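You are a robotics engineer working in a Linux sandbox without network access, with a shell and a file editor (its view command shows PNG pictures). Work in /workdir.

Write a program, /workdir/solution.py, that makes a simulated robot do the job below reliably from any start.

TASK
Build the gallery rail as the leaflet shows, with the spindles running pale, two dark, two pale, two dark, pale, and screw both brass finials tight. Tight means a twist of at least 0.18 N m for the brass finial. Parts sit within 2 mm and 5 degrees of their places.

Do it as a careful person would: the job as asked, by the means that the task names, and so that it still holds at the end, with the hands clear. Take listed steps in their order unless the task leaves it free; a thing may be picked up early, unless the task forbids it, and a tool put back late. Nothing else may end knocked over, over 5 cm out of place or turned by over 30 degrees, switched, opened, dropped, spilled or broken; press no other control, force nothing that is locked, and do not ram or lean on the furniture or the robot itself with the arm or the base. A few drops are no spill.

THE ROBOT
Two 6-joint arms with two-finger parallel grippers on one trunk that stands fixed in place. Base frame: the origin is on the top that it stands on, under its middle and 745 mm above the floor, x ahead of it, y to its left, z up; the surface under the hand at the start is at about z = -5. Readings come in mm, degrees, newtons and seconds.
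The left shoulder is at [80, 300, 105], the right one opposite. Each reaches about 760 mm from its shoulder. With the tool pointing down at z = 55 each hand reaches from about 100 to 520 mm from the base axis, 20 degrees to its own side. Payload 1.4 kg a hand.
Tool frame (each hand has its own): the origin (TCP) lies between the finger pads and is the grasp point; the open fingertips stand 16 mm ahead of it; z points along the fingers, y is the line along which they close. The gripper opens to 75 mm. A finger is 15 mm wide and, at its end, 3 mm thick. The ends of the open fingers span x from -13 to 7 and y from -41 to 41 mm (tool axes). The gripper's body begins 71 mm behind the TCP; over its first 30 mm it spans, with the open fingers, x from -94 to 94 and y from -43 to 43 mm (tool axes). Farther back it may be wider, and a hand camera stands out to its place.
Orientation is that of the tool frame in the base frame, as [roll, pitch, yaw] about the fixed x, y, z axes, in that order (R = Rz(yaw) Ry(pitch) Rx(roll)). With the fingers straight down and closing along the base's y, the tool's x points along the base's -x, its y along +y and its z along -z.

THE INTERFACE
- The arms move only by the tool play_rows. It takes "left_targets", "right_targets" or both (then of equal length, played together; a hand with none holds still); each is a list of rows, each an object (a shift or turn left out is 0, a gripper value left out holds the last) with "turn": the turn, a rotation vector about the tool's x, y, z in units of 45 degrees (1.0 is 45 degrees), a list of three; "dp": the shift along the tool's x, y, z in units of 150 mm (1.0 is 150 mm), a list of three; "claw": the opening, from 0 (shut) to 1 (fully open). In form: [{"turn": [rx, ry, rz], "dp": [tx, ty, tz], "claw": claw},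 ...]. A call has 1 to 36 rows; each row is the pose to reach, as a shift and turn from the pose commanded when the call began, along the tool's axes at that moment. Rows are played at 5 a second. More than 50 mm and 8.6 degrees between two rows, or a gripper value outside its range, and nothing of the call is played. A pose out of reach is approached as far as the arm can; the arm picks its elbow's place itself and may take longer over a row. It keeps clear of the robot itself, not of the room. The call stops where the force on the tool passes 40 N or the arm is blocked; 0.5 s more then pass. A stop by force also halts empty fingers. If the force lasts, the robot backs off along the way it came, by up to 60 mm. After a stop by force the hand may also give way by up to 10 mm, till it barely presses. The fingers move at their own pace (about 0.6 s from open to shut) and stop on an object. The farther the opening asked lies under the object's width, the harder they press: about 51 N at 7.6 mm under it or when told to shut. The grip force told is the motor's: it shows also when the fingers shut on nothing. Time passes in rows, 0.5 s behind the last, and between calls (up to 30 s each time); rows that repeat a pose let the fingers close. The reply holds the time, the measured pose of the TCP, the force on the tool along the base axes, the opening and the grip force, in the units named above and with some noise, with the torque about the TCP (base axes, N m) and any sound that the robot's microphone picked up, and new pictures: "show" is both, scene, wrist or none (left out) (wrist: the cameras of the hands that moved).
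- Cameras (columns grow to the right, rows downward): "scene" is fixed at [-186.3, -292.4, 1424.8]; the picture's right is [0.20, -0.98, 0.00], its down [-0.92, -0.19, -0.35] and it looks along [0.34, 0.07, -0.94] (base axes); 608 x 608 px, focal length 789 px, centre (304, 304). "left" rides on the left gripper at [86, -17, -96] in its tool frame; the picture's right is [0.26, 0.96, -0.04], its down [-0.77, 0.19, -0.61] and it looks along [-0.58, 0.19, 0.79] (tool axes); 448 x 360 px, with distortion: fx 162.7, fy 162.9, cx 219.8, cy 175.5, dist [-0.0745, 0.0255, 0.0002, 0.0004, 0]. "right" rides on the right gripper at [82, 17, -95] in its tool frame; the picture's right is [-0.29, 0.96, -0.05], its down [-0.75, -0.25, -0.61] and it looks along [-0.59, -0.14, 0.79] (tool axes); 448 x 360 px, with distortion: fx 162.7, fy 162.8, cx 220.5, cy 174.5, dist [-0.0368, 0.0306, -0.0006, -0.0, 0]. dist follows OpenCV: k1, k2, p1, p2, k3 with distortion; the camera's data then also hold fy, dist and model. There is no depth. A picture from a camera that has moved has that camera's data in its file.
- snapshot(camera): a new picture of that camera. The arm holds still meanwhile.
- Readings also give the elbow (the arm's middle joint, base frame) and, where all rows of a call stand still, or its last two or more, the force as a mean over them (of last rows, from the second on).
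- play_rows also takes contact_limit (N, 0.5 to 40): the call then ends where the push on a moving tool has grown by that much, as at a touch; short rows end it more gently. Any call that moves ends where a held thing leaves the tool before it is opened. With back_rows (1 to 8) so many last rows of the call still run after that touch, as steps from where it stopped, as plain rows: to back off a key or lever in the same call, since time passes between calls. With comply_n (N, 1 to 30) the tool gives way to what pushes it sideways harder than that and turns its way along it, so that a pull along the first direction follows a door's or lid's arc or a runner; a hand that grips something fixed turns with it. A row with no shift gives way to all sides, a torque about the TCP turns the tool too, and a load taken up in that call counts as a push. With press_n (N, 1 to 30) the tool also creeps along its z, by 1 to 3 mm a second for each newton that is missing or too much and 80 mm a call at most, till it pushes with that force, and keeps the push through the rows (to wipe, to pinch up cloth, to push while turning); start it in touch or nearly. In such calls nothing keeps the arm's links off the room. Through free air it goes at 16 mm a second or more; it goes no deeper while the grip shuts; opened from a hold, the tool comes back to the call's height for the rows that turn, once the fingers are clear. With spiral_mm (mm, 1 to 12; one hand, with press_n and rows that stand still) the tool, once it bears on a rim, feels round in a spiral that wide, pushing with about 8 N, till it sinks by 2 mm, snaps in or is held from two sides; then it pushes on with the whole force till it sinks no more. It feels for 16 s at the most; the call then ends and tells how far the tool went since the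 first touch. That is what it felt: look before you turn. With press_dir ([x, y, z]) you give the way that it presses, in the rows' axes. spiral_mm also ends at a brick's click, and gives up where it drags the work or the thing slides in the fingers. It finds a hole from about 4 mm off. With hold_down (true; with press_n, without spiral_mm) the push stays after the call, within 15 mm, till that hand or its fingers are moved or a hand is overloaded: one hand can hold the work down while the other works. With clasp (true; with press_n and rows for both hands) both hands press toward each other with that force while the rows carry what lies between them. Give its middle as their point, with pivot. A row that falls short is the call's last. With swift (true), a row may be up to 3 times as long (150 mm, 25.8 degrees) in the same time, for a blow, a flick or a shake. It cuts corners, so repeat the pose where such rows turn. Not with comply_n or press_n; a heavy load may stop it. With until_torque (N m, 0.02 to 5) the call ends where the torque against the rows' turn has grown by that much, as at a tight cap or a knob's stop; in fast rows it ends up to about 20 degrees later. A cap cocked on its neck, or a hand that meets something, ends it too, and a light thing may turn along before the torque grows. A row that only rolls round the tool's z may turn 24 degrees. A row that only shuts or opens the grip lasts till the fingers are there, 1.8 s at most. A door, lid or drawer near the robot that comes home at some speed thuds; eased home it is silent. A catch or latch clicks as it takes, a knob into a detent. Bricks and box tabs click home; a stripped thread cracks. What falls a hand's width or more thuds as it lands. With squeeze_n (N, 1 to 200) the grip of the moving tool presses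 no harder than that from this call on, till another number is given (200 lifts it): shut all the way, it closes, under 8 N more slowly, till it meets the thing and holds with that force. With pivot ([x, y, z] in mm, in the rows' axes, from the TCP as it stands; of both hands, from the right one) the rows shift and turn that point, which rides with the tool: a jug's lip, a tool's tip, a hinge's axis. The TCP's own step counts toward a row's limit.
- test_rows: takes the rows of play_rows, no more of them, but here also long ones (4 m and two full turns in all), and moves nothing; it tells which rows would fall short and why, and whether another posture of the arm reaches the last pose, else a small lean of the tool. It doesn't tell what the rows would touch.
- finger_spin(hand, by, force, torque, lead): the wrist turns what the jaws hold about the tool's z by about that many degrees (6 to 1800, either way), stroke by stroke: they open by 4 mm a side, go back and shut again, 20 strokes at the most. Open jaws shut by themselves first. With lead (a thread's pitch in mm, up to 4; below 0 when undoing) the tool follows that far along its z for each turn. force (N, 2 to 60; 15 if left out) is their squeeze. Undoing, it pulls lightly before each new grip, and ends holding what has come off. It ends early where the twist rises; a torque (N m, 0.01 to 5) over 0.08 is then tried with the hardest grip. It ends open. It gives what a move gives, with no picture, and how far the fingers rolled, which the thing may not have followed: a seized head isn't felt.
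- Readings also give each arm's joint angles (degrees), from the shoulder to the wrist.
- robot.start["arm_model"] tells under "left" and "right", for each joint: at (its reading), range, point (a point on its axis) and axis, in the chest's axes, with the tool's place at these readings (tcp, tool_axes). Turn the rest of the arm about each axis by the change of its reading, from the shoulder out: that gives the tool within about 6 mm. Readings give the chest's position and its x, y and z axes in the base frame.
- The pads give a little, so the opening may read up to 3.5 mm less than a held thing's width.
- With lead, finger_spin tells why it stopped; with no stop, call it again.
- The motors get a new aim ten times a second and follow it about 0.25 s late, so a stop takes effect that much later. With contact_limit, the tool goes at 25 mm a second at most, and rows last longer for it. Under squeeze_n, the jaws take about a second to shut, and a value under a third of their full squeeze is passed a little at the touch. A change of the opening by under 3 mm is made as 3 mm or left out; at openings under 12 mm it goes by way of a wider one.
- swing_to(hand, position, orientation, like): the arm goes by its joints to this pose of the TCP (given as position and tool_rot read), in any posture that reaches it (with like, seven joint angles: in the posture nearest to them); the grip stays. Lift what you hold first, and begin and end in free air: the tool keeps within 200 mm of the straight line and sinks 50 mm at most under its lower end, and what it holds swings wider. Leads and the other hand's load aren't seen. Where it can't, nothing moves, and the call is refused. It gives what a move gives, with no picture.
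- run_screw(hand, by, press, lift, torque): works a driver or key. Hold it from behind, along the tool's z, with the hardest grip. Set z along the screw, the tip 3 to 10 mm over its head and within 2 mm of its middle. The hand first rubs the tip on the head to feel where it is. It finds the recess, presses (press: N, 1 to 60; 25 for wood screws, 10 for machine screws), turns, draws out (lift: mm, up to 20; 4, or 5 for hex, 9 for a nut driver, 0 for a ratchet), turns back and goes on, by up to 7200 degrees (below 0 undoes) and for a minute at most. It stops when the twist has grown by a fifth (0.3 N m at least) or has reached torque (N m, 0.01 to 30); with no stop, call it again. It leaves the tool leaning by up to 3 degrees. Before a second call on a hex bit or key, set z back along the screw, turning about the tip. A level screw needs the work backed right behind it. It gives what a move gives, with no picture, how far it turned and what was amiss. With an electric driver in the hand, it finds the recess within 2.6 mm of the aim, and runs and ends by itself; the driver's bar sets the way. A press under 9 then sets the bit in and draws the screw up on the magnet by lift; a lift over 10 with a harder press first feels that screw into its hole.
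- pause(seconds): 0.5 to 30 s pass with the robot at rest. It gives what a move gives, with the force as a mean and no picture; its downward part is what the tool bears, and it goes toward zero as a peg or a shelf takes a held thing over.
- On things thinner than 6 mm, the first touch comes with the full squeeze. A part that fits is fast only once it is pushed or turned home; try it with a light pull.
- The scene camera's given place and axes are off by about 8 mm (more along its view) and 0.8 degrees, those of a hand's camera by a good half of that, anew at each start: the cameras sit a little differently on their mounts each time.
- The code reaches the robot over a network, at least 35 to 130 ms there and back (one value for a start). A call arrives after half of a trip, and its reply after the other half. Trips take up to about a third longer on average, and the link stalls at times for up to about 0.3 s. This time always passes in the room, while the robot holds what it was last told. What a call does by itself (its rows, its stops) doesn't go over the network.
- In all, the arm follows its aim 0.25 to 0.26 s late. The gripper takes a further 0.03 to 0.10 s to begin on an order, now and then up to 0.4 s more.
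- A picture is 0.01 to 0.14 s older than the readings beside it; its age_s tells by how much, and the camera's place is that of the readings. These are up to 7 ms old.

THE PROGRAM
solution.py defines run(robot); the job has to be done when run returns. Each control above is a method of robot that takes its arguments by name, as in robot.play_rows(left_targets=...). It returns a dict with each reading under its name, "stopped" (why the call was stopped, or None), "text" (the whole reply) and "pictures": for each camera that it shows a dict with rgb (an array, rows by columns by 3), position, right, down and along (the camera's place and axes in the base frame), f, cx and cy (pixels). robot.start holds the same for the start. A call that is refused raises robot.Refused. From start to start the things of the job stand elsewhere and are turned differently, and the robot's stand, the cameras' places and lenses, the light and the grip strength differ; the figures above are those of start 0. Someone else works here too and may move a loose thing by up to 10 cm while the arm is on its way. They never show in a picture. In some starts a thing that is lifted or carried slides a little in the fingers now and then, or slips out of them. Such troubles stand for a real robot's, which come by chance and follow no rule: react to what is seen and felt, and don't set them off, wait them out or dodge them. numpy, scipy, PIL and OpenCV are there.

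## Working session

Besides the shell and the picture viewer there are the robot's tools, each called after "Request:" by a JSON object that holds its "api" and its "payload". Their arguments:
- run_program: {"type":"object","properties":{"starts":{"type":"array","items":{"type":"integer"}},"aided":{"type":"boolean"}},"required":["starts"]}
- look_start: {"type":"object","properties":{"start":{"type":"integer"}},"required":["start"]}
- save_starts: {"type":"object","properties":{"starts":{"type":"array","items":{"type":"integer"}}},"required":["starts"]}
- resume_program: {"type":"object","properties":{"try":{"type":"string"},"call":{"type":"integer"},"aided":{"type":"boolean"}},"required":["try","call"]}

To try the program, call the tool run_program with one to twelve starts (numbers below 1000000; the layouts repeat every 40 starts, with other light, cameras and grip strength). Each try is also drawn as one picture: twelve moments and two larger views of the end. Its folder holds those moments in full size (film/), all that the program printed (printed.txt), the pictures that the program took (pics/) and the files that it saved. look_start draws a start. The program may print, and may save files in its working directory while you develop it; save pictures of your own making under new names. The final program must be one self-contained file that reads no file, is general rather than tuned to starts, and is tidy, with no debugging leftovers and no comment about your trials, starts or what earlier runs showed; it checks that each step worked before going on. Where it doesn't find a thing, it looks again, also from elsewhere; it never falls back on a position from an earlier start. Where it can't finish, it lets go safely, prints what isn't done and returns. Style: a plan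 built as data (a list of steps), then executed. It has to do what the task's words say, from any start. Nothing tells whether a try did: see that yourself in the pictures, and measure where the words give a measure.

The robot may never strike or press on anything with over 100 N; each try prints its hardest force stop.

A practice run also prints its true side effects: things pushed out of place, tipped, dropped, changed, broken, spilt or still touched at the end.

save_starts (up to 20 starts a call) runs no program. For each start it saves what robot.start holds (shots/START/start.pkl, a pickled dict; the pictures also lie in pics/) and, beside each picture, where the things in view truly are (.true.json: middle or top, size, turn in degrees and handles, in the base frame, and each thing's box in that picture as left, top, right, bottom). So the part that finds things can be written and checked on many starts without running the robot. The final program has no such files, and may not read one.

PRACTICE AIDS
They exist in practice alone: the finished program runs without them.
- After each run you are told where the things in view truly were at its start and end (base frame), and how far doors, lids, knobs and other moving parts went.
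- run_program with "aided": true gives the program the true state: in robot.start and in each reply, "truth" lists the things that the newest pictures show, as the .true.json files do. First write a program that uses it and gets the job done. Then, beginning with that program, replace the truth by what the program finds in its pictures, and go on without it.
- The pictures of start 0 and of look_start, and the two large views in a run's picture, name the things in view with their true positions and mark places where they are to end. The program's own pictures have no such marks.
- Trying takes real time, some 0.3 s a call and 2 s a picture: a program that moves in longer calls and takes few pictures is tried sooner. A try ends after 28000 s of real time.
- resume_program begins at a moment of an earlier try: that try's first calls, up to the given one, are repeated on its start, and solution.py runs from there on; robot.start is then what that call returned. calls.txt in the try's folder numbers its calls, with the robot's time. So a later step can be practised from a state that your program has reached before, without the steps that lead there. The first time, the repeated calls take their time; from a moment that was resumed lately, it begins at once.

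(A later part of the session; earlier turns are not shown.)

```bash
cd /workdir && cat src/h_arm.py
```

```text
# ----------------------------------------------------------------------------- the robot at work

ROW_SHIFT, ROW_TURN, MOST_ROWS = 44.0, 7.6, 36
LAG_SHARE = np.array([0.6, 0.6, 0.3])
PARKED = np.array([-70.0, 0, 88, 84, 90, 0])


class Bench:
    """The robot and what is known of the things before it.  Poses are in the board's frame."""

    def __init__(self, robot):
        self.robot, self.reply = robot, robot.start
        self.arms = [Arm(self, name) for name in SIDES]
        self.calibration = Calibration({arm.side: inverse(arm.read_tool()) @ camera_pose(robot.start["pictures"][arm.name])
                                        for arm in self.arms})
        self.things = []
        self.board_found = False

    def call(self, control, **arguments):
        try:
            self.reply = getattr(self.robot, control)(**arguments)
        except self.robot.Refused as refusal:
            raise Trouble(f"the robot refused a move ({refusal})") from refusal
        return self.reply

    def base(self):
        return inverse(self.calibration.board())

    def but(self, *things):
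        return [thing for thing in self.things if thing not in things]

    def all_of(self, *shapes):
        return [thing for thing in self.things if thing.shape in shapes]

    def blank_robot(self, view, own=None):
        """Marks the pixels that the robot fills."""
        pieces = [part.moved(self.base()).corners() for part in FOOT_PLATES]
        balls = [move_balls(self.base(), TRUNK_BALLS)]
        for arm in self.arms:
            if arm is own:
                tool = view.frame @ inverse(self.calibration.mount(arm.side))
                pieces += [place(tool, piece) for piece in hand_outlines(arm.opening)]
            balls.append(arm_balls(arm.side, arm.stand(), arm.true(arm.joints), arm.balls()[:0 if arm is own else None]))
        view.blind |= view.mask(pieces, margin=3 if self.calibration.knows(own) else 8)
        view.blind |= view.mask([], np.vstack(balls), margin=3)


class Arm:
    def __init__(self, bench, name):
        self.bench, self.name, self.side = bench, name, SIDES[name]
        self.trim = np.zeros(6)     # the joints' play, as last seen
        self.held = self.grip = self.first_grip = None
        self.command = self.read_tool()

    @property
    def other(self):
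        return next(arm for arm in self.bench.arms if arm is not self)

    def reading(self, name):
        return self.bench.reply[f"{self.name}_{name}"]

    def read_tool(self):
        return pose(Rotation.from_euler("xyz", self.reading("tool_rot"), degrees=True).as_matrix(), self.reading("position"))

    @property
    def joints(self):
        joints = joints_for(self.side, self.read_tool())
        return joints if np.isfinite(joints).all() else np.delete(self.reading("joint angles"), 2)

    @property
    def opening(self):
        return self.reading("gripper_width")

    def true(self, joints):
        return true_joints(self.side, joints, self.bench.calibration.errors(self.side)) + self.trim

    def stand(self):
        return self.bench.base() @ footing(self.side, self.bench.calibration.errors(self.side))

    def tool(self, joints=None):
        """Where the tool truly is at these readings."""
        return self.stand() @ tool_pose(self.side, self.true(self.joints if joints is None else joints))

    def posture(self, tools):
        """The readings at which the tool truly is at these poses."""
        wanted = joints_for(self.side, inverse(self.stand()) @ tools)
        known = np.isfinite(wanted).all(-1, keepdims=True)
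        wanted = joints = np.where(known, wanted, JOINT_LOW - 90)
        for _ in range(2):
            joints = joints + wanted - self.true(joints)
        return joints

    def balls(self, opening=None, load=None):
        """Balls that cover the hand and a load, which is a shape and its frame in the tool's."""
        balls = hand_balls(self.side, self.opening if opening is None else opening)
        return balls if load is None else np.vstack([balls, move_balls(load[1], load[0].balls)])

    def load(self):
        return self.held and (self.held.shape, self.grip)

    def room(self, opening=None, load=None, without=(), alone=True):
        """What this arm has to keep clear of; alone, it takes the other arm to be parked."""
        base, other = self.bench.base(), self.other
        boxes = [part for thing in self.bench.but(*without) for part in thing.boxes()]
        rest = arm_balls(other.side, base, PARKED if alone else other.joints, other.balls(load=other.load()))
        return Room(self.side, self.stand(), self.balls(opening, load), boxes + [part.moved(base) for part in FOOT_PLATES],
                    np.vstack([move_balls(base, TRUNK_BALLS), rest[rest[:, 3] > 8]]))

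    def play(self, tools, opening=None, **options):
        rows = [{"turn": list(step[:3] / 45), "dp": list(step[3:] / 150)} for step in difference(self.command, tools)]
        if opening is not None:
            rows = [dict(row, claw=float(np.clip(opening / FULL_OPENING, 0, 1))) for row in rows]
        reply = self.bench.call("play_rows", **{f"{self.name}_targets": rows}, **options)
        self.command = self.read_tool() if reply["stopped"] else tools[-1]
        return reply

    def send(self, postures, opening=None, **options):
        """Plays one row for each posture, working off part of the lag; tells why the robot stopped, if it did."""
        lag = origin(self.read_tool()) - origin(self.command)
        self.command = shift(lag * LAG_SHARE) @ self.command
        self.command = self.command @ pose(rotation(difference(self.command, self.read_tool())[:3] * LAG_SHARE[2]))
        for first in range(0, len(postures), MOST_ROWS):
            tools = tool_pose(self.side, postures[first:first + MOST_ROWS])
            reply = self.play(tools, opening, **options)
            if reply["stopped"]:
                trace(self.name, "stopped:", reply["stopped"], self.reading("contact_force"))  # dev
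                return reply["stopped"]
            for why in (value for key, value in reply.items() if "out of reach" in key):
                trace(self.name, "short:", why, self.joints)  # dev
                self.command = tools[int(re.search(r"\d+", why).group()) - 1]
                self.play(blend(self.command, self.read_tool(), np.linspace(0.25, 1, 4)))
                return "out of reach"
        return None

    def follow(self, path, speed=1.0, opening=None, **options):
        """Moves along postures that lie close together, at a share of the top speed."""
        tools = tool_pose(self.side, path)
        steps = difference(tools[:-1], tools[1:])
        clock = np.append(0, np.cumsum(np.maximum(norm(steps[:, :3]) / ROW_TURN, norm(steps[:, 3:]) / ROW_SHIFT)) / speed)
        ticks = np.linspace(0, clock[-1], int(clock[-1]) + 2)[1:]
        return self.send(np.column_stack([np.interp(ticks, clock, column) for column in path.T]), opening, **options)

    def line(self, target, speed=0.4, **options):
        """Takes the tool straight to a pose."""
        start = self.tool()
        step = difference(start, target)
        path = self.posture(blend(start, target, np.linspace(0, 1, int(max(norm(step[:3]), norm(step[3:]) / 4)) + 2)))
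        if not ((path > JOINT_LOW - 4) & (path < JOINT_HIGH + 4)).all():
            raise Trouble(f"the {self.name} arm does not reach that far")
        return self.follow(path, speed, **options)

    def settle(self, target, within=0.6, tries=4):
        """Works off what the joints' friction leaves between the tool and a pose, sideways above all."""
        for _ in range(tries):
            if norm((origin(self.tool()) - origin(target)) * (1, 1, 0.25)) < within:
                return
            self.line(target)

    def sink(self, depth, force, pace=10.0):
        """Moves straight down at so many mm a second until it is that deep or meets that force."""
        steps = np.linspace(0, -depth, min(int(5 * depth / pace) + 2, MOST_ROWS))[1:, None]
        return self.play(shift(steps * self.stand()[2, :3]) @ self.command, contact_limit=force)["stopped"]

    def travel(self, goal, opening=None, alone=True):
        """Goes to a posture through free air, after the other arm has made way."""
        if alone:
            self.other.park()
        self.trim = np.zeros(6)
        for _ in range(4):
            widest = self.opening if opening is None else max(opening, self.opening)
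            path = self.room(widest, self.load(), alone=False).way(self.true(self.joints), self.true(goal))
            stopped = self.follow(path + np.linspace(self.joints - path[0], goal - path[-1], len(path)), opening=opening)
            if effort(self.joints, goal) < 25:
                return
            if stopped not in (None, "out of reach"):
                raise Trouble(f"the {self.name} arm was stopped on its way ({stopped})")
            trace(self.name, "fell short", self.joints - goal)  # dev
        raise Trouble(f"the {self.name} arm does not get where it should")

    def park(self):
        if effort(self.joints, PARKED) > 30:
            self.travel(PARKED, alone=False)

    def fingers(self, opening):
        self.play(np.array([self.command] * 3), opening)

    def look(self, moved=True):
        """A picture from this hand; where it shows the board, it also improves the calibration."""
        calibration = self.bench.calibration
        picture = self.bench.robot.snapshot(camera=self.name)["pictures"][self.name]
        joints = joints_for(self.side, camera_pose(picture) @ inverse(calibration.mounts[self.side]))
        view = View(picture, self.tool(joints) @ calibration.mount(self.side), self, joints)
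        self.bench.blank_robot(view, self)
        if self.bench.board_found and moved:
            self.sight_board(view)
        seen(view)  # dev
        return view

    def sight_board(self, view):
        calibration = self.bench.calibration
        doubt = calibration.doubt(self.side, view.joints)
        view.frame = self.tool(view.joints) @ calibration.mount(self.side)
        covers = self.bench.but(*self.bench.all_of(BOARD))
        if self.held:
            covers = covers + [Thing(self.held.shape, self.tool(view.joints) @ self.grip)]
        found = align(view, doubt, covers)
        step = difference(AS_IS, found.frame)
        view.anchored = found.matched >= 45 and found.share >= 0.72 and step @ np.linalg.solve(doubt, step) < 45
        if found.matched > 20: trace(self.name, "board", found.matched, found.share, step, step @ np.linalg.solve(doubt, step))  # dev
        if view.anchored:
            self.trim = calibration.add(Sighting(self.side, view.joints, inverse(view.frame) @ found.frame, found.information))
            view.frame = self.tool(view.joints) @ calibration.mount(self.side)


def align(view, doubt, covers):
    """Where the view shows the board, whose step from its expected pose has this covariance."""
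    spread, prior = np.linalg.cholesky(doubt), np.linalg.inv(doubt) / 3
    if np.sqrt(np.trace(doubt[3:, 3:])) < 6 or view.hidden(BOARD.inside, []).mean() > 0.85:
        return fit([view], BOARD_TOP, AS_IS, prior, covers)
    covered, holes = view.coverage(view.colour_map("warm"), BOARD, AS_IS), view.hole_map()

    def score(steps):
        frames = nudged(AS_IS, steps @ spread.T)
        return covered(frames) + view.look_up(holes, view.project(place(frames, HOLES))).mean(-1) - norm(steps) ** 2 / 200

    fits = []
    while len(fits) < 4 and not any(each.share > 0.9 for each in fits):
        guess = nudged(AS_IS, spread @ climb(score, RANDOM.normal(size=(500, 6)), 0.6, kept=15)[0])
        fits += [fit([view], BOARD_TOP, guess, prior, moved(covers, guess), reaches)
                 for reaches in ((3, 3, 2, 2), (6, 5, 4, 3, 2, 2))]
    return max(fits, key=lambda each: each.share)


def moved(things, frame):
    return [Thing(thing.shape, frame @ thing.frame) for thing in things]
```

```bash
cd /workdir && cat src/i_survey.py
```

```text
# ----------------------------------------------------------------------------- finding things

LOOKOUT = np.array([0.0, -20, 100, 84, 90, 0])
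SWINGS = (0, 55, -55)
WORK_AREA = np.array([[-120.0, -900], [850, 900]])
RESTING = looseness((0.5, 0.5, 10), (10, 10, 2))


def lookout(swing):
    return LOOKOUT + swing * np.eye(6)[0]


def sweep(bench, swings=SWINGS):
    """Pictures all round each arm, from close above its own foot; the arms end parked."""
    views = []
    for arm in bench.arms:
        for swing in swings:
            arm.travel(lookout(swing), FULL_OPENING if arm.held is None else None, alone=False)
            views.append(arm.look())
        arm.park()
    return views


def overview(bench):
    """The scene camera's picture, set right by the board."""
    picture = bench.robot.snapshot(camera="scene")["pictures"]["scene"]
    view = View(picture, bench.base() @ camera_pose(picture))
    bench.blank_robot(view)
    if bench.board_found:
        slopes = difference(AS_IS, view.frame @ inverse(nudged(view.frame, np.eye(6) * 0.01))).T / 0.01
        doubt = slopes @ np.linalg.inv(looseness(0.8, 9)) @ slopes.T
        view.frame = inverse(align(view, doubt, bench.but(*bench.all_of(BOARD))).frame) @ view.frame
    seen(view)  # dev
    return view


def strewn(bench, count):
    """Random spots (x, y, z, heading) on the table before the robot."""
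    spots = RANDOM.uniform([*WORK_AREA[0], 0, -180], [*WORK_AREA[1], 0, 180], (count, 4))
    spots[:, :2], spots[:, 2] = place(bench.base(), spots[:, :3])[:, :2], TABLE
    return spots


def scattered(centre, reach, count):
    return RANDOM.uniform([-reach, -reach, 0, -180], [reach, reach, 0, 180], (count, 4)) + (*centre[:2], TABLE, 0)


def search(views, shape, known, spots):
    """The spot and stance in which the views show the shape best, and how clearly (up to 1 a view)."""
    images = [view.colour_map(shape.colour, known) for view in views]
    spread = np.array([1, 1, 0, 0]) * np.median(shape.size) / 4 + [2, 2, 0, 1200 / shape.size.max()]
    found = []
    for stance in shape.stances:
        def score(spots):
            return sum(view.presence(image, shape, flat(spots) @ stance) for view, image in zip(views, images))

        cores = place(flat(spots) @ stance, shape.middle + (shape.inside[:8] - shape.middle) / 2)
        promise = sum(view.look_up(image, view.project(cores)).mean(-1) for view, image in zip(views, images))
        spot, clarity = climb(score, spots[np.argsort(-promise)[:len(spots) // 25 + 100]], spread)
        found.append((clarity, spot, stance))
    return sorted(found, key=lambda each: -each[0])


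def find_board(bench, views):
    """Makes the board the frame of everything; its row of holes is on the robot's side."""
    images = [view.colour_map("warm") for view in views]
    spots = RANDOM.uniform([100, -500, 0, -180], [600, 500, 0, 0], (6000, 4))
    spot, clarity = climb(lambda spots: sum(view.presence(image, BOARD, flat(spots)) for view, image in zip(views, images)),
                          spots, [20, 20, 0, 6])
    trace("board", spot, clarity)  # dev
    if clarity < 0.6:
        return False
    order = np.argsort([-view.presence(image, BOARD, flat([spot]))[0] for view, image in zip(views, images)])
    bench.calibration.expect_board(spot + bench.calibration.values[:4])
    bench.things = [Thing(BOARD, AS_IS), Thing(CLAMPS, AS_IS)] + [Thing(ROD, shift(rod)) for rod in RODS]
    for view in (views[index] for index in order):
        if view.arm:
            view.arm.trim = np.zeros(6)
            view.arm.sight_board(view)
    bench.board_found = bool(bench.calibration.sightings)
    return bench.board_found


def viewpoints(arm, target, distances, lowest, without=(), count=2500, alone=True):
    """Postures from which the hand's camera has a clear view of a point."""
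    leans = RANDOM.normal(size=(count, 3)) * (22, 22, 0)
    tools = pose(rotation(leans)) @ turn(UP, RANDOM.uniform(-180, 180, count)) @ TOOL_DOWN
    cameras = tools @ arm.bench.calibration.mount(arm.side)
    ways = unit(RANDOM.uniform([-0.55, -0.7, 1], [0.55, -0.2, 1], (count, 3)))
    ways = (cameras[:, :3, :3] @ ways[..., None])[..., 0]
    eyes = target - ways * RANDOM.uniform(*distances, (count, 1))
    postures = arm.posture(shift(eyes - origin(cameras)) @ tools)
    good = in_range(postures, 4) & (ways[:, 2] < -0.55) & (origin(tools)[:, 2] + (eyes - origin(cameras))[:, 2] > lowest)
    for thing in arm.bench.but(*without):
        for part in thing.boxes():
            good &= part.entry(eyes, target - eyes, margin=6) > 0.97
    postures, eyes = postures[good], eyes[good]
    if len(postures):
        room = arm.room(FULL_OPENING, arm.load(), alone=alone)
        sight_lines = np.linspace(eyes, target, 15)[:-4, :, None]
        good = (norm(sight_lines - room.robot[:, :3]) - room.robot[:, 3]).min((0, 2)) > 20
        good &= room.clearance(arm.true(postures)) > 1.5 * TRAVEL_GAP
        postures, eyes = postures[good], eyes[good]
    return postures, eyes


def calibrate(bench, arm, count=6):
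    """Looks at the board from postures that differ as much as they can."""
    views = []
    for _ in range(count):
        targets = [point + 20 * Y for point in (RODS[0] * 0.7, 0 * X, RODS[1] * 0.7)]
        postures = np.vstack([viewpoints(arm, target + UP, (210, 330), 130, count=1500)[0] for target in targets])
        if not len(postures):
            break
        earlier = np.array([each.joints for each in bench.calibration.sightings if each.side == arm.side] + [LOOKOUT])
        novelty = cdist(postures * (1, 1, 1, 1, 1.5, 0.7), earlier * (1, 1, 1, 1, 1.5, 0.7)).min(1)
        arm.travel(postures[(novelty - effort(arm.joints, postures) / 40).argmax()])
        views.append(arm.look())
    return views


def refresh(bench, views):
    """Gives earlier hand pictures the benefit of the calibration as it now stands."""
    for view in views:
        if view.arm:
            view.arm.trim = np.zeros(6)
            view.frame = view.arm.tool(view.joints) @ bench.calibration.mount(view.arm.side)


def close_view(bench, target, earlier=(), without=(), distance=210):
    """A picture of a point from close by, and from another side than the earlier ones."""
    options = []
    for arm in bench.arms:
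        for distances in ((distance - 30, distance + 50), (distance + 50, distance + 200)):
            postures, eyes = viewpoints(arm, target, distances, TABLE + 105, without)
            novelty = np.min([angle_between(eyes - target, view.eye - target) for view in earlier] + [np.full(len(eyes), 50)], 0)
            merit = novelty - norm(eyes - target) / 5 - effort(arm.joints, postures) / 30 - effort(arm.other.joints, PARKED) / 30
            options += [(value, arm, posture) for value, posture in zip(merit, postures)]
    if not options:
        raise Trouble("no hand gets a view of that spot")
    _, arm, posture = max(options, key=lambda option: option[0])
    arm.travel(posture, FULL_OPENING if arm.held is None else None)
    return arm.look()


def recognise(views, shapes, centre, reach, others):
    """The thing of one of these shapes whose outline the views show best near a point, if any."""
    found = []
    for shape in shapes:
        for clarity, spot, stance in search(views, shape, others, scattered(centre, reach, 3000 + 100 * reach)):
            if clarity < 0.3 * len(views):
                continue
            endwise = abs(stance[2, 2]) < 0.5 and shape is not POST_BLOCK
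            for swing in (0, 180) if endwise else (0, 30, 60) if shape is POST else (0,):
                fits = [fit([view], shape, flat(spot + (0, 0, 0, swing)), RESTING, others, (6, 4, 3, 2, 2), stance) for view in views]
                best = max(fits, key=lambda each: each.matched * each.share)
                apart = max(norm(origin(each.frame) - origin(best.frame)) for each in fits)
                merit = np.mean([each.share * min(each.matched / 12, 1) for each in fits]) + clarity / len(views) / 2 - apart / 100
                found.append((merit, Thing(shape, levelled(best.frame) @ stance)))
                trace("   ?", shape.name, round(stance[2, 2]), swing, clarity, [(f.matched, f.share) for f in fits], apart, merit)  # dev
    merit, thing = max(found, key=lambda each: each[0], default=(0, None))
    return thing if merit > 0.75 else None


def levelled(frame):
    return flat([*origin(frame)[:2], TABLE, heading(frame)])


def find(bench, views, shapes):
    """Adds a thing of one of these shapes to those known: picks a likely spot, then looks at it closely."""
    mistaken = []
    for _ in range(4):
        spots = strewn(bench, 60000)
        for spot in mistaken:
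            spots = spots[norm(spots[:, :2] - spot[:2]) > 70]
        clarity, spot, stance, shape = max((search(views, shape, bench.things, spots)[0] + (shape,) for shape in shapes),
                                           key=lambda each: each[0])
        trace("candidate", shape.name, clarity, place(bench.calibration.board(), [spot[:3]])[0])  # dev
        if clarity < 0.5:
            break
        guess = Thing(shape, flat(spot) @ stance)
        bench.things.append(guess)
        close, distance = [], max(210, 0.7 * shape.size.max())
        try:
            for _ in range(2):
                close.append(close_view(bench, guess.middle(), close, [guess], distance))
        except Trouble:
            close = []
        bench.things.remove(guess)
        views += close
        thing = close and recognise(close, shapes, spot, 40, bench.things)
        if thing:
            trace("found", thing.shape.name, place(bench.calibration.board(), [thing.middle()])[0], thing.frame[2, 2])  # dev
            bench.things.append(thing)
            return thing
        mistaken.append(spot)
    return None


def sketch(bench, views, shape):
    """Enters a large thing where the views show it best, without a closer look."""
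    clarity, spot, stance = search(views, shape, bench.but(*bench.all_of(shape)), strewn(bench, 60000))[0]
    trace("sketch", shape.name, clarity, place(bench.calibration.board(), [spot[:3]])[0])  # dev
    bench.things = bench.but(*bench.all_of(shape)) + [Thing(shape, flat(spot) @ stance)][:int(clarity > 0.5)]


def survey(bench):
    views = sweep(bench) + [overview(bench)]
    if not find_board(bench, views):
        views += sweep(bench, (80, 28, -28, -80))
        if not find_board(bench, views):
            raise Trouble("the board is nowhere to be seen")
    views = [view for view in views if view.arm] + [overview(bench)]
    refresh(bench, views)
    sketch(bench, views, LEAFLET)
    for arm in bench.arms:
        views += calibrate(bench, arm)
    refresh(bench, views)
    trace("calibration", bench.calibration.values[:4], bench.calibration.errors(1), bench.calibration.errors(-1))  # dev
    for shape in (LEAFLET, POST_BLOCK):
        sketch(bench, views, shape)
    for shapes in ([RAIL], [SPINDLE_BLOCK]):
        find(bench, views, shapes)
    bench.things += [Thing(SPINDLE, block.frame @ shift(hole)) for block in bench.all_of(SPINDLE_BLOCK) for hole in BLOCK_HOLES]
    for _ in range(4):
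        find(bench, views, [shape for shape in (POST, FINIAL) if len(bench.all_of(shape)) < 2])
    return views
```

```bash
cd /workdir && cat src/j_routes.py src/k_skills.py
```

```text
# ----------------------------------------------------------------------------- choosing grips

STAND_OFF, FINGER_PLAY = 50.0, 11.0


def hold(spot, lean, short=0.0, skew=(0, 0, 0)):
    """The tool's frame in a thing's; a negative lean brings the camera toward its foot, for a good view."""
    return shift(spot) @ pose(rotation(skew)) @ TOOL_DOWN @ turn(Y, lean) @ shift(-short * UP)


def leaning_cost(lean):
    return abs(lean + 15) / (10 if lean > 0 else 20)


class Handling:
    """The holds for a kind of thing, with their costs; rough ones only serve to fetch it nearer."""

    def __init__(self, width, exact, rough=()):
        self.width = width
        self.holds, self.costs = map(np.array, zip(*exact, *rough))
        self.rough = np.arange(len(self.holds)) >= len(exact)


BARREL = 22 * UP
HANDLING = {
    SPINDLE: Handling(12.5, [(hold(66 * UP, lean), leaning_cost(lean)) for lean in (-45, -30, -15, 0, 12)]
                      + [(hold(66 * UP, lean, 11), 6) for lean in (-62, 48)],
                      [(hold(36 * UP, lean, 11), 2) for lean in (-130, -110, -90, 50, 70, 90)]),
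    POST: Handling(23.5, [(hold(58 * UP, lean, 3), leaning_cost(lean)) for lean in (-60, -45, -30, -15, 0, 15, 30)]
                   + [(hold(60 * UP, lean, 8), 5) for lean in (-62, 48)],
                   [(hold(42 * UP, lean, 8), 2) for lean in (-130, -110, -90, 50, 70, 90)]
                   + [(hold(30 * UP, 118, 8), 4)]
                   + [(hold(55 * UP, lean, 0, skew * UP), 8) for lean in (-60, -40) for skew in (-20, 20)]),
    RAIL: Handling(25.4, [(hold((along, 0, 19), lean), abs(along) / 5 + abs(lean) / 10)
                          for along in (0, -25, 25) for lean in (-25, -12, 0, 12)],
                   [(hold((0, 0, 8), 0, 13, skew * X), 8 + abs(skew) / 2) for skew in (-14, -7, 7, 14)]),
    FINIAL: Handling(25.0, [(hold(BARREL, lean, 7), 0 if lean < 0 else 2) for lean in (-74, -62, -20, 0, 20, 47, 58)],
                     [(hold(BARREL, lean, 7), 0) for lean in (-133, -110, -90, 72, 90, 110)]
                     + [(hold(BARREL, lean, 7, skew * X), 8) for lean in (-133, 47) for skew in (-20, 20)]),
}


@dataclass
class Site:
    """Where a thing rests, and at which heights above that it has to find its way into or onto something."""
    frame: np.ndarray
    mouths: tuple = ()

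    @property
    def rise(self):
        return max([SPINDLE_TENON, *self.mouths]) + 13


SEATS = {
    SPINDLE: [Site(shift(hole - SPINDLE_TENON * UP), (SPINDLE_TENON,)) for hole in HOLES],
    POST: [Site(shift(rod - POST_TENON * UP), (ROD_TOP + POST_TENON, POST_TENON)) for rod in RODS],
    RAIL: [Site(shift(POST_HEIGHT * UP), (ROD_TOP - POST_HEIGHT, TOP_TENON))],
    FINIAL: [Site(shift(rod + (ROD_TOP - LEAD_IN) * UP), (LEAD_IN,)) for rod in RODS],
}


def site_of(thing):
    """Where a thing is now; over one of its seats, it has to rise past that seat's mouths."""
    for seat in SEATS[thing.shape]:
        offset = origin(thing.frame) - origin(seat.frame)
        if norm(offset[:2]) < 5:
            return Site(thing.frame, (seat.mouths[0] - offset[2],))
    return Site(thing.frame)


def strain(postures):
    """A cost for postures with joints near their ends."""
    room = np.minimum(postures - JOINT_LOW - JOINT_RESERVE, JOINT_HIGH - postures)
    return (np.maximum(1 - room / (15, 15, 25, 12, 25, 25), 0) ** 2).sum(-1) * 3


def access(arm, thing, site, holds, leeway=0):
    """What it costs the arm to take or put the thing there, for each of its twins and each hold."""
    tools = site.frame @ thing.shape.twins[:, None] @ holds
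    stations = [tools, tools @ shift(-STAND_OFF / 2 * UP), tools @ shift(-STAND_OFF * UP), shift(site.rise * UP) @ tools]
    postures = arm.posture(np.array(stations))
    good = in_range(postures, 2 - leeway).all(0) & (tools[..., 2, 2] < -0.25)
    room = arm.room(HANDLING[thing.shape].width + FINGER_PLAY, without=[thing])
    hands = move_balls(tools[good], room.carried)
    good[good] = (hands[..., 2] - hands[..., 3]).min(-1) > TABLE - leeway
    costs = np.full(good.shape, np.inf)
    if good.any():
        postures = postures[:, good]
        gaps = room.clearance(arm.true(postures.reshape(-1, 6))).reshape(len(stations), -1)
        tightness = 4 / np.maximum(gaps, 1).min(0) + 10 / np.maximum(gaps[2:], 1).min(0)
        costs[good] = np.where(gaps.min(0) > 1 - leeway, tightness + strain(postures).max(0), np.inf)
        costs[good] += np.abs(postures[0, :, 5]) / 200
    return costs


def options(bench, thing, site):
    """The least cost of each hold for each arm."""
    handling = HANDLING[thing.shape]
    costs = np.array([access(arm, thing, site, handling.holds).min(0) for arm in bench.arms]) + handling.costs / 2
    return np.where(handling.rough & bool(site.mouths), np.inf, costs)


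def table_sites(bench, thing, stances, count):
    """Free places on the table, within easy reach, where the thing can be put down."""
    spots = strewn(bench, 150 * count)
    base = place(bench.calibration.board(), spots[:, :3])
    reach = np.minimum(*(norm((base - shoulder(side))[:, :2]) for side in SIDES.values()))
    spots = spots[(reach > 130) & (reach < 430) & (base[:, 0] > 140) & (np.abs(base[:, 1]) < 520)]
    frames = flat(spots) @ np.array([stances[number % len(stances)] for number in range(len(spots))])
    points = place(frames, thing.shape.balls[:, :3])
    boxes = [part for each in bench.but(thing) for part in each.boxes()] + [part.moved(bench.base()) for part in FOOT_PLATES]
    gaps = np.min([part.distance(points).min(-1) for part in boxes], 0)
    inside = place(bench.calibration.board(), points)[..., 0].min(-1) > 110
    return [Site(frame) for frame in frames[inside & (gaps > (35 if thing.shape is RAIL else 60))][:count]]


def route(bench, thing, goal):
    """The first leg of the cheapest way to bring a thing to a site: arm, hold and where that leg ends."""
    here, there = options(bench, thing, site_of(thing)), options(bench, thing, goal)
    legs = [((here + there).min(), here + there, goal)]
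    if legs[0][0] > 14:
        sites = table_sites(bench, thing, thing.shape.stances[:2 if thing.shape is POST else 1], 40)
        if thing.shape is SPINDLE:
            taken = np.array([origin(each.frame) for each in bench.all_of(SPINDLE)])
            sites += [seat for seat in SEATS[SPINDLE] if norm(taken - origin(seat.frame)).min() > 20]
        middles = [options(bench, thing, site) for site in sites]
        onward = [(middle + there).min() for middle in middles]
        for site, middle, rest in zip(sites, middles, onward):
            detours = [(middle + other).min() + further + 8 for other, further in zip(middles, onward)]
            legs.append(((here + middle).min() + min(rest, *detours) + 8, here + middle, site))
    total, choices, site = min(legs, key=lambda leg: leg[0])
    if not np.isfinite(total):
        raise Trouble(f"no arm can bring the {thing.shape.name} to its place")
    arm, index = np.unravel_index(choices.argmin(), choices.shape)
    trace("route", thing.shape.name, total, bench.arms[arm].name, index, "direct" if site is goal else origin(site.frame))  # dev
    return bench.arms[arm], HANDLING[thing.shape].holds[index], site

# ----------------------------------------------------------------------------- taking and putting

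IN_HAND = looseness((0.8, 1.0, 2), (1.5, 1.5, 1.5))


def best_tool(arm, thing, site, hold):
    """The tool pose that suits the arm best among those for this hold."""
    costs = access(arm, thing, site, hold[None], leeway=3)[:, 0]
    if not np.isfinite(costs.min()):
        raise Trouble(f"the {arm.name} hand cannot get at the {thing.shape.name}")
    tools = site.frame @ thing.shape.twins @ hold
    return tools[(costs + effort(arm.joints, arm.posture(tools)) / 600).argmin()]


def widest_opening(arm, thing, tool):
    """How far the fingers may open around the thing without touching its neighbours."""
    width = HANDLING[thing.shape].width
    postures = arm.true(arm.posture(tool @ shift(np.linspace(0, -STAND_OFF, 5)[:, None] * UP)))
    openings = width + np.array([24, 19, 15, FINGER_PLAY])
    gaps = [min(arm.room(opening, without=[thing]).clearance(postures).min(), 6) for opening in openings]
    return openings[np.argmax(gaps + openings / 5)]


def sight_resting(view, bench, thing):
    """The fit of a resting thing near where it is thought to be."""
    prior = looseness((0.5, 0.5, 3), (4, 4, 1.5))
    level = flat([*thing.middle()[:2], TABLE, 0])
    result = fit([view], thing.shape, level, prior, bench.but(thing), (6, 4, 3, 2, 2), inverse(level) @ thing.frame)
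    result.frame = result.frame @ inverse(level) @ thing.frame
    return result


def sight_held(arm, view, reaches=(4, 3, 2, 2)):
    """Refines how the held thing sits in the fingers."""
    tool = arm.tool(view.joints)
    result = fit([view], arm.held.shape, tool, IN_HAND, [], reaches, arm.first_grip)
    trace("in hand", result.matched, result.share, difference(tool, result.frame))  # dev
    if result.share > 0.5:
        arm.grip = inverse(tool) @ result.frame @ arm.first_grip
    return result.share > 0.5


def take(arm, thing, site, hold):
    bench, width = arm.bench, HANDLING[thing.shape].width
    tool = best_tool(arm, thing, site, hold)
    opening, relative = widest_opening(arm, thing, tool), inverse(thing.frame) @ tool
    arm.travel(arm.posture(tool @ shift(-STAND_OFF * UP)), opening)
    for distance in (22, 0):
        result = sight_resting(arm.look(), bench, thing)
        trace("sight", thing.shape.name, result.matched, result.share, origin(result.frame) - origin(thing.frame))  # dev
        if result.share > 0.5:
            thing.frame = result.frame
        tool = thing.frame @ relative
        if arm.line(tool @ shift(-distance * UP), 0.25, contact_limit=10):
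            raise Trouble(f"the hand met something on its way to the {thing.shape.name}")
    arm.settle(tool, 1.0, 2)
    arm.fingers(0)
    trace("gripped", arm.opening, difference(tool, arm.tool()))  # dev
    arm.held, arm.grip = thing, inverse(arm.tool()) @ thing.frame
    arm.grip[1, 3] -= origin(arm.grip @ shift(origin(relative)))[1]
    arm.first_grip = arm.grip
    bench.things.remove(thing)
    arm.line(shift(site.rise * UP) @ arm.tool(), 0.25)
    sight_held(arm, arm.look())


def hover(arm, site):
    """Carries the held thing over the site; gives the pose that it is to have there."""
    thing = arm.held
    goal = best_tool(arm, thing, site, inverse(arm.grip)) @ arm.grip
    arm.travel(arm.posture(shift(site.rise * UP) @ goal @ inverse(arm.grip)))
    return goal


def aim(arm, frame, within=0.6, tries=3):
    """Brings the held thing to a pose, by eye."""
    for _ in range(tries):
        sight_held(arm, arm.look(), (3, 3, 2, 2))
        miss = difference(arm.tool() @ arm.grip, frame)
        trace("aim", miss)  # dev
        if norm(miss[3:5]) < within and abs(miss[5]) < 1.5:
            return
        arm.line(frame @ inverse(arm.grip), 0.25)
        arm.settle(frame @ inverse(arm.grip), within)


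def let_go(arm):
    thing = arm.held
    thing.frame = arm.tool() @ arm.grip
    arm.fingers(HANDLING[thing.shape].width + FINGER_PLAY)
    arm.held = arm.grip = None
    arm.line(arm.tool() @ shift(-STAND_OFF * UP), 0.3)
    arm.bench.things.append(thing)
```

```bash
cd /workdir && cat shim.py build.py plantest.py t6.py t9.py exp/lib.py; ls . exp
```

```text
# ---- development harness (not part of the final program)
import pickle, time, traceback, os
np.set_printoptions(suppress=True, linewidth=220, precision=2)
_T0 = time.time(); _REC = None; VIEWS = []
def trace(*a):
    f = lambda x: round(float(x), 2) if isinstance(x, (float, np.floating)) else [f(y) for y in x] if isinstance(x, (list, tuple)) else x
    line = f"[{_REC.count if _REC else 0} {_REC.clock if _REC else 0:.0f}s] " + " ".join(str(f(x)) for x in a)
    if os.environ.get('REPLAY'): print(line, flush=True)
    else: open('trace.txt', 'a').write(line + "\n")
def seen(view):
    if os.environ.get('KEEP'): VIEWS.append(view)
class Recorder:
    def __init__(s, robot):
        s.robot, s.start, s.Refused, s.log, s.count, s.clock, s.truth = robot, robot.start, robot.Refused, [], 0, 0, {}
    def __getattr__(s, name):
        def call(**kw):
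            try: r = getattr(s.robot, name)(**kw)
            except s.Refused as e:
                s.log.append((name, kw, str(e))); raise
            s.log.append((name, kw, r)); s.count += 1; s.clock = r.get('clock', s.clock)
            if r.get('truth') is not None and r.get('pictures'): s.truth = r['truth']
            return r
        return call
def truth_of(bench, name):
    out = []
    for t in _REC.truth or []:
        if name in t['name'] and ('block' in name or 'block' not in t['name']):
            out.append((place(bench.base(), [t['centre']])[0], t['tilt'], t['yaw']))
    return out
SHAPES = {k: v for k, v in list(globals().items()) if isinstance(v, Shape)}
def save_state(bench, tag, extra=None):
    nm = {id(v): k for k, v in SHAPES.items()}; c = bench.calibration
    th = lambda t: (nm[id(t.shape)], {k: v for k, v in t.__dict__.items() if k != 'shape'})
    st = dict(things=[th(t) for t in bench.things], arms=[(a.trim, a.held and th(a.held), a.grip, a.command, a.first_grip) for a in bench.arms], extra=extra,
              cal={k: v for k, v in c.__dict__.items() if k != 'sightings'}, sightings=[tuple(x.__dict__.values()) for x in c.sightings],
              reply={k: v for k, v in bench.reply.items() if k != 'pictures'}, count=_REC.count, random=RANDOM.bit_generator.state,
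              other={k: v for k, v in bench.__dict__.items() if k not in ('robot', 'reply', 'arms', 'calibration', 'things')})
    if not os.environ.get('REPLAY'): pickle.dump(st, open(f'state_{_REC.count}.pkl', 'wb'))
    trace('state', tag)
def load_state(robot, path):
    st = pickle.load(open(path, 'rb')); b = Bench.__new__(Bench); b.robot, b.reply = robot, st['reply']; b.__dict__.update(st['other'])
    def th(t):
        x = Thing(SHAPES[t[0]], None); x.__dict__.update(t[1]); return x
    b.arms = [Arm(b, n) for n in SIDES]; b.things = [th(t) for t in st['things']]
    for a, (trim, held, grip, cmd, fg) in zip(b.arms, st['arms']): a.trim, a.held, a.grip, a.command, a.first_grip = trim, held and th(held), grip, cmd, fg
    b.calibration = Calibration(None); b.calibration.__dict__.update(st['cal']); b.calibration.sightings = [Sighting(*x) for x in st['sightings']]
    RANDOM.bit_generator.state = st['random']; _REC.count = st['count']
    return b, st['extra']
FITS = []; _fit = fit; _View = View.__init__
def _view_init(s, picture, *a, **k): _View(s, picture, *a, **k); s.picture = picture; s.call = _REC.count if _REC else 0
View.__init__ = _view_init
def fit(views, shape, guess, prior, others, reaches=(4, 3, 2, 2), stance=AS_IS, start=np.zeros(6)):
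    r = _fit(views, shape, guess, prior, others, reaches, stance, start); nm = {id(v): k for k, v in SHAPES.items()}
    if _REC and not os.environ.get('REPLAY') and reaches != (4, 3, 3, 2):
        FITS.append(dict(call=_REC.count, views=[(v.picture, v.frame, np.packbits(v.blind), v.call) for v in views], shape=nm.get(id(shape)), guess=guess, prior=prior,
                         others=[(nm.get(id(t.shape)), t.frame) for t in others], reaches=reaches, stance=stance, frame=r.frame, matched=r.matched, share=r.share))
    return r
_run = run
def run(robot):
    global _REC
    _REC = Recorder(robot)
    try: _run(_REC)
    except Exception as e: trace(traceback.format_exc()); print('CRASH', repr(e)[:200])
    finally:
        trace('real', round(time.time() - _T0), 'cpu', round(time.process_time()))
        if not os.environ.get('REPLAY'): pickle.dump(dict(start=robot.start, log=_REC.log, fits=FITS), open('log.pkl', 'wb'))
"""build.py final | build.py [experiment.py]"""
import sys,glob,re
parts=[open(f).read() for f in sorted(glob.glob('/workdir/src/[a-z]_*.py'))]
text='\n\n\n'.join(p.strip('\n') for p in parts)+'\n'
if sys.argv[1:]==['final']:
    text=''.join(l for l in text.splitlines(True) if not l.rstrip().endswith('# dev'))
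else:
    for f in sys.argv[1:]: text+='\n\n'+open(f).read()
    text+=open('/workdir/shim.py').read()
compile(text,'solution.py','exec')
open('/workdir/solution.py','w').write(text);print(len(text.splitlines()),'lines')
from dev import *
import json,types,sys,time
globals().update({k:v for k,v in mods().items() if k!='__name__'})
LOG=[]
sys.modules['sol'].trace=lambda *a:LOG.append(a);sys.modules['sol'].seen=lambda v:0
DB=pickle.load(open('db.pkl','rb'))
def world(s):
    st=pickle.load(open(f'shots/{s}/start.pkl','rb'));b=Bench(types.SimpleNamespace(start=st));b.calibration.values[:4]=DB[s]['board']
    b.things=[Thing(BOARD,AS_IS),Thing(CLAMPS,AS_IS)]+[Thing(ROD,shift(r)) for r in RODS];z=DB[s]['board'][2]-28
    for t in DB[s]['things']:
        n=t['name'];c=np.array(t['centre']);F=b.base()@flat([c[0],c[1],z,t['yaw']])
        if n=='spindle block':
            b.things+=[Thing(SPINDLE_BLOCK,F)]+[Thing(SPINDLE,F@shift(h)) for h in BLOCK_HOLES]
        if n=='top rail': b.things.append(Thing(RAIL,F))
        if n=='gallery post': b.things.append(Thing(POST,F@POST.stances[t['tilt']>45]))
        if n=='brass finial': b.things.append(Thing(FINIAL,F@FINIAL.stances[0]))
        if n=='post block': b.things.append(Thing(POST_BLOCK,F@POST_BLOCK.stances[0 if t['tilt']<45 else 1]))
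        if 'leaflet' in n: b.things.append(Thing(LEAFLET,F@shift((0,-96,0))@LEAFLET.stances[0]))
    return b
def bring(b,t,goal):
    out=''
    for k in range(4):
        try: arm,h,site=route(b,t,goal)
        except Trouble:
            out+='FAIL'+'s'*(not np.isfinite(options(b,t,site_of(t)).min()))+'g'*(not np.isfinite(options(b,t,goal).min()));t.frame=goal.frame;break
        l=LOG[-1]
        out+=f'{l[3][0]}{l[4]}'+('!' if HANDLING[t.shape].costs[l[4]]>=8 else '')+(f'({l[2]:.0f})' if l[2]>9 and site is goal else '')+('' if site is goal else '>');t.frame=site.frame
        if site is goal: break
    return out
if __name__=='__main__':
  for s in (map(int,sys.argv[1:]) if sys.argv[1:] else range(40)):
    t0=time.time();b=world(s);o=[]
    for shape in (POST,SPINDLE,RAIL,FINIAL):
        for t,seat in zip(sorted(b.all_of(shape),key=lambda t:t.frame[0,3]),SEATS[shape]):
            r=bring(b,t,seat)
            if shape is not SPINDLE or len(r)>2: o.append(r)
        o.append('|')
    print(s,' '.join(o),f'{time.time()-t0:.0f}s',flush=True)
from plantest import *
def why(b,t,site):
    H=HANDLING[t.shape]
    for arm in b.arms:
        tools=site.frame@t.shape.twins[:,None]@H.holds
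        st=[tools,tools@shift(-STAND_OFF*UP),shift(site.rise*UP)@tools];P=arm.posture(np.array(st))
        viol=np.maximum(JOINT_LOW+JOINT_RESERVE+2-P,P-JOINT_HIGH+np.minimum(JOINT_RESERVE,12)+2)
        room=arm.room(H.width+11,without=[t])
        for h in range(len(H.holds)):
            v=viol[:,:,h].max((0,2));k=v.argmin()
            if v[k]<15:
                s_,j=np.unravel_index(viol[:,k,h].argmax(),(3,6))
                print(arm.name,h,'viol %.0f st%d J%d'%(v[k],s_,j+1),P[0,k,h].round(),room.clearance(P[:,k,h]).round(1))
if __name__=='__main__':
  b=world(0)
  print([(t.shape.name,t.frame[:3,3].round()) for t in b.things if t.shape in (POST,FINIAL,POST_BLOCK,LEAFLET)])
  for t in b.all_of(POST): why(b,t,Site(t.frame));print()
from dev import *
import replay,types,sys
G=replay.module();globals().update({k:v for k,v in G.items() if k!='__name__'})
class R:
    start=None
    class Refused(Exception): pass
    def __getattr__(s,n):
        def f(**k): print('first call',n);raise SystemExit
        return f
run(R())
def brief(reply, arm):
    return {k: v for k, v in reply.items() if k not in ('pictures', 'text', 'truth') and not any(w in k for w in ('elbow', 'chest', 'joint', 'position', 'tool_rot', 'grasp', 'clock'))
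            and not k.startswith(arm.other.name)}
def tru(bench, name, near):
    return min(truth_of(bench, name), key=lambda t: norm(t[0] - near), default=None)
def where(arm, goal):
    f = arm.tool() @ arm.grip
    return 'tip', origin(f) - origin(goal), 'tilt', rotation_vector(f @ inverse(goal))
.:
build.py
cal1.pkl
cal1.py
cal2.pkl
cal2.py
cal3.py
cal4.py
cal5.py
db.pkl
db0.pkl
dev.py
exp
lst.py
mkdb.py
mkdb2.py
pics
plantest.py
replay.py
runs
rv.py
shim.py
shots
solution.py
src
start0
t.py
t10.py
t2.py
t3.py
t4.py
t5.py
t6.py
t7.py
t8.py
t9.py
v

exp:
base.py
e1.py
e2.py
e3.py
lib.py
s1.py
x1.py
x2.py
x3.py
x4.py
x5.py
x6.py
x7.py
x8.py
x9.py
```

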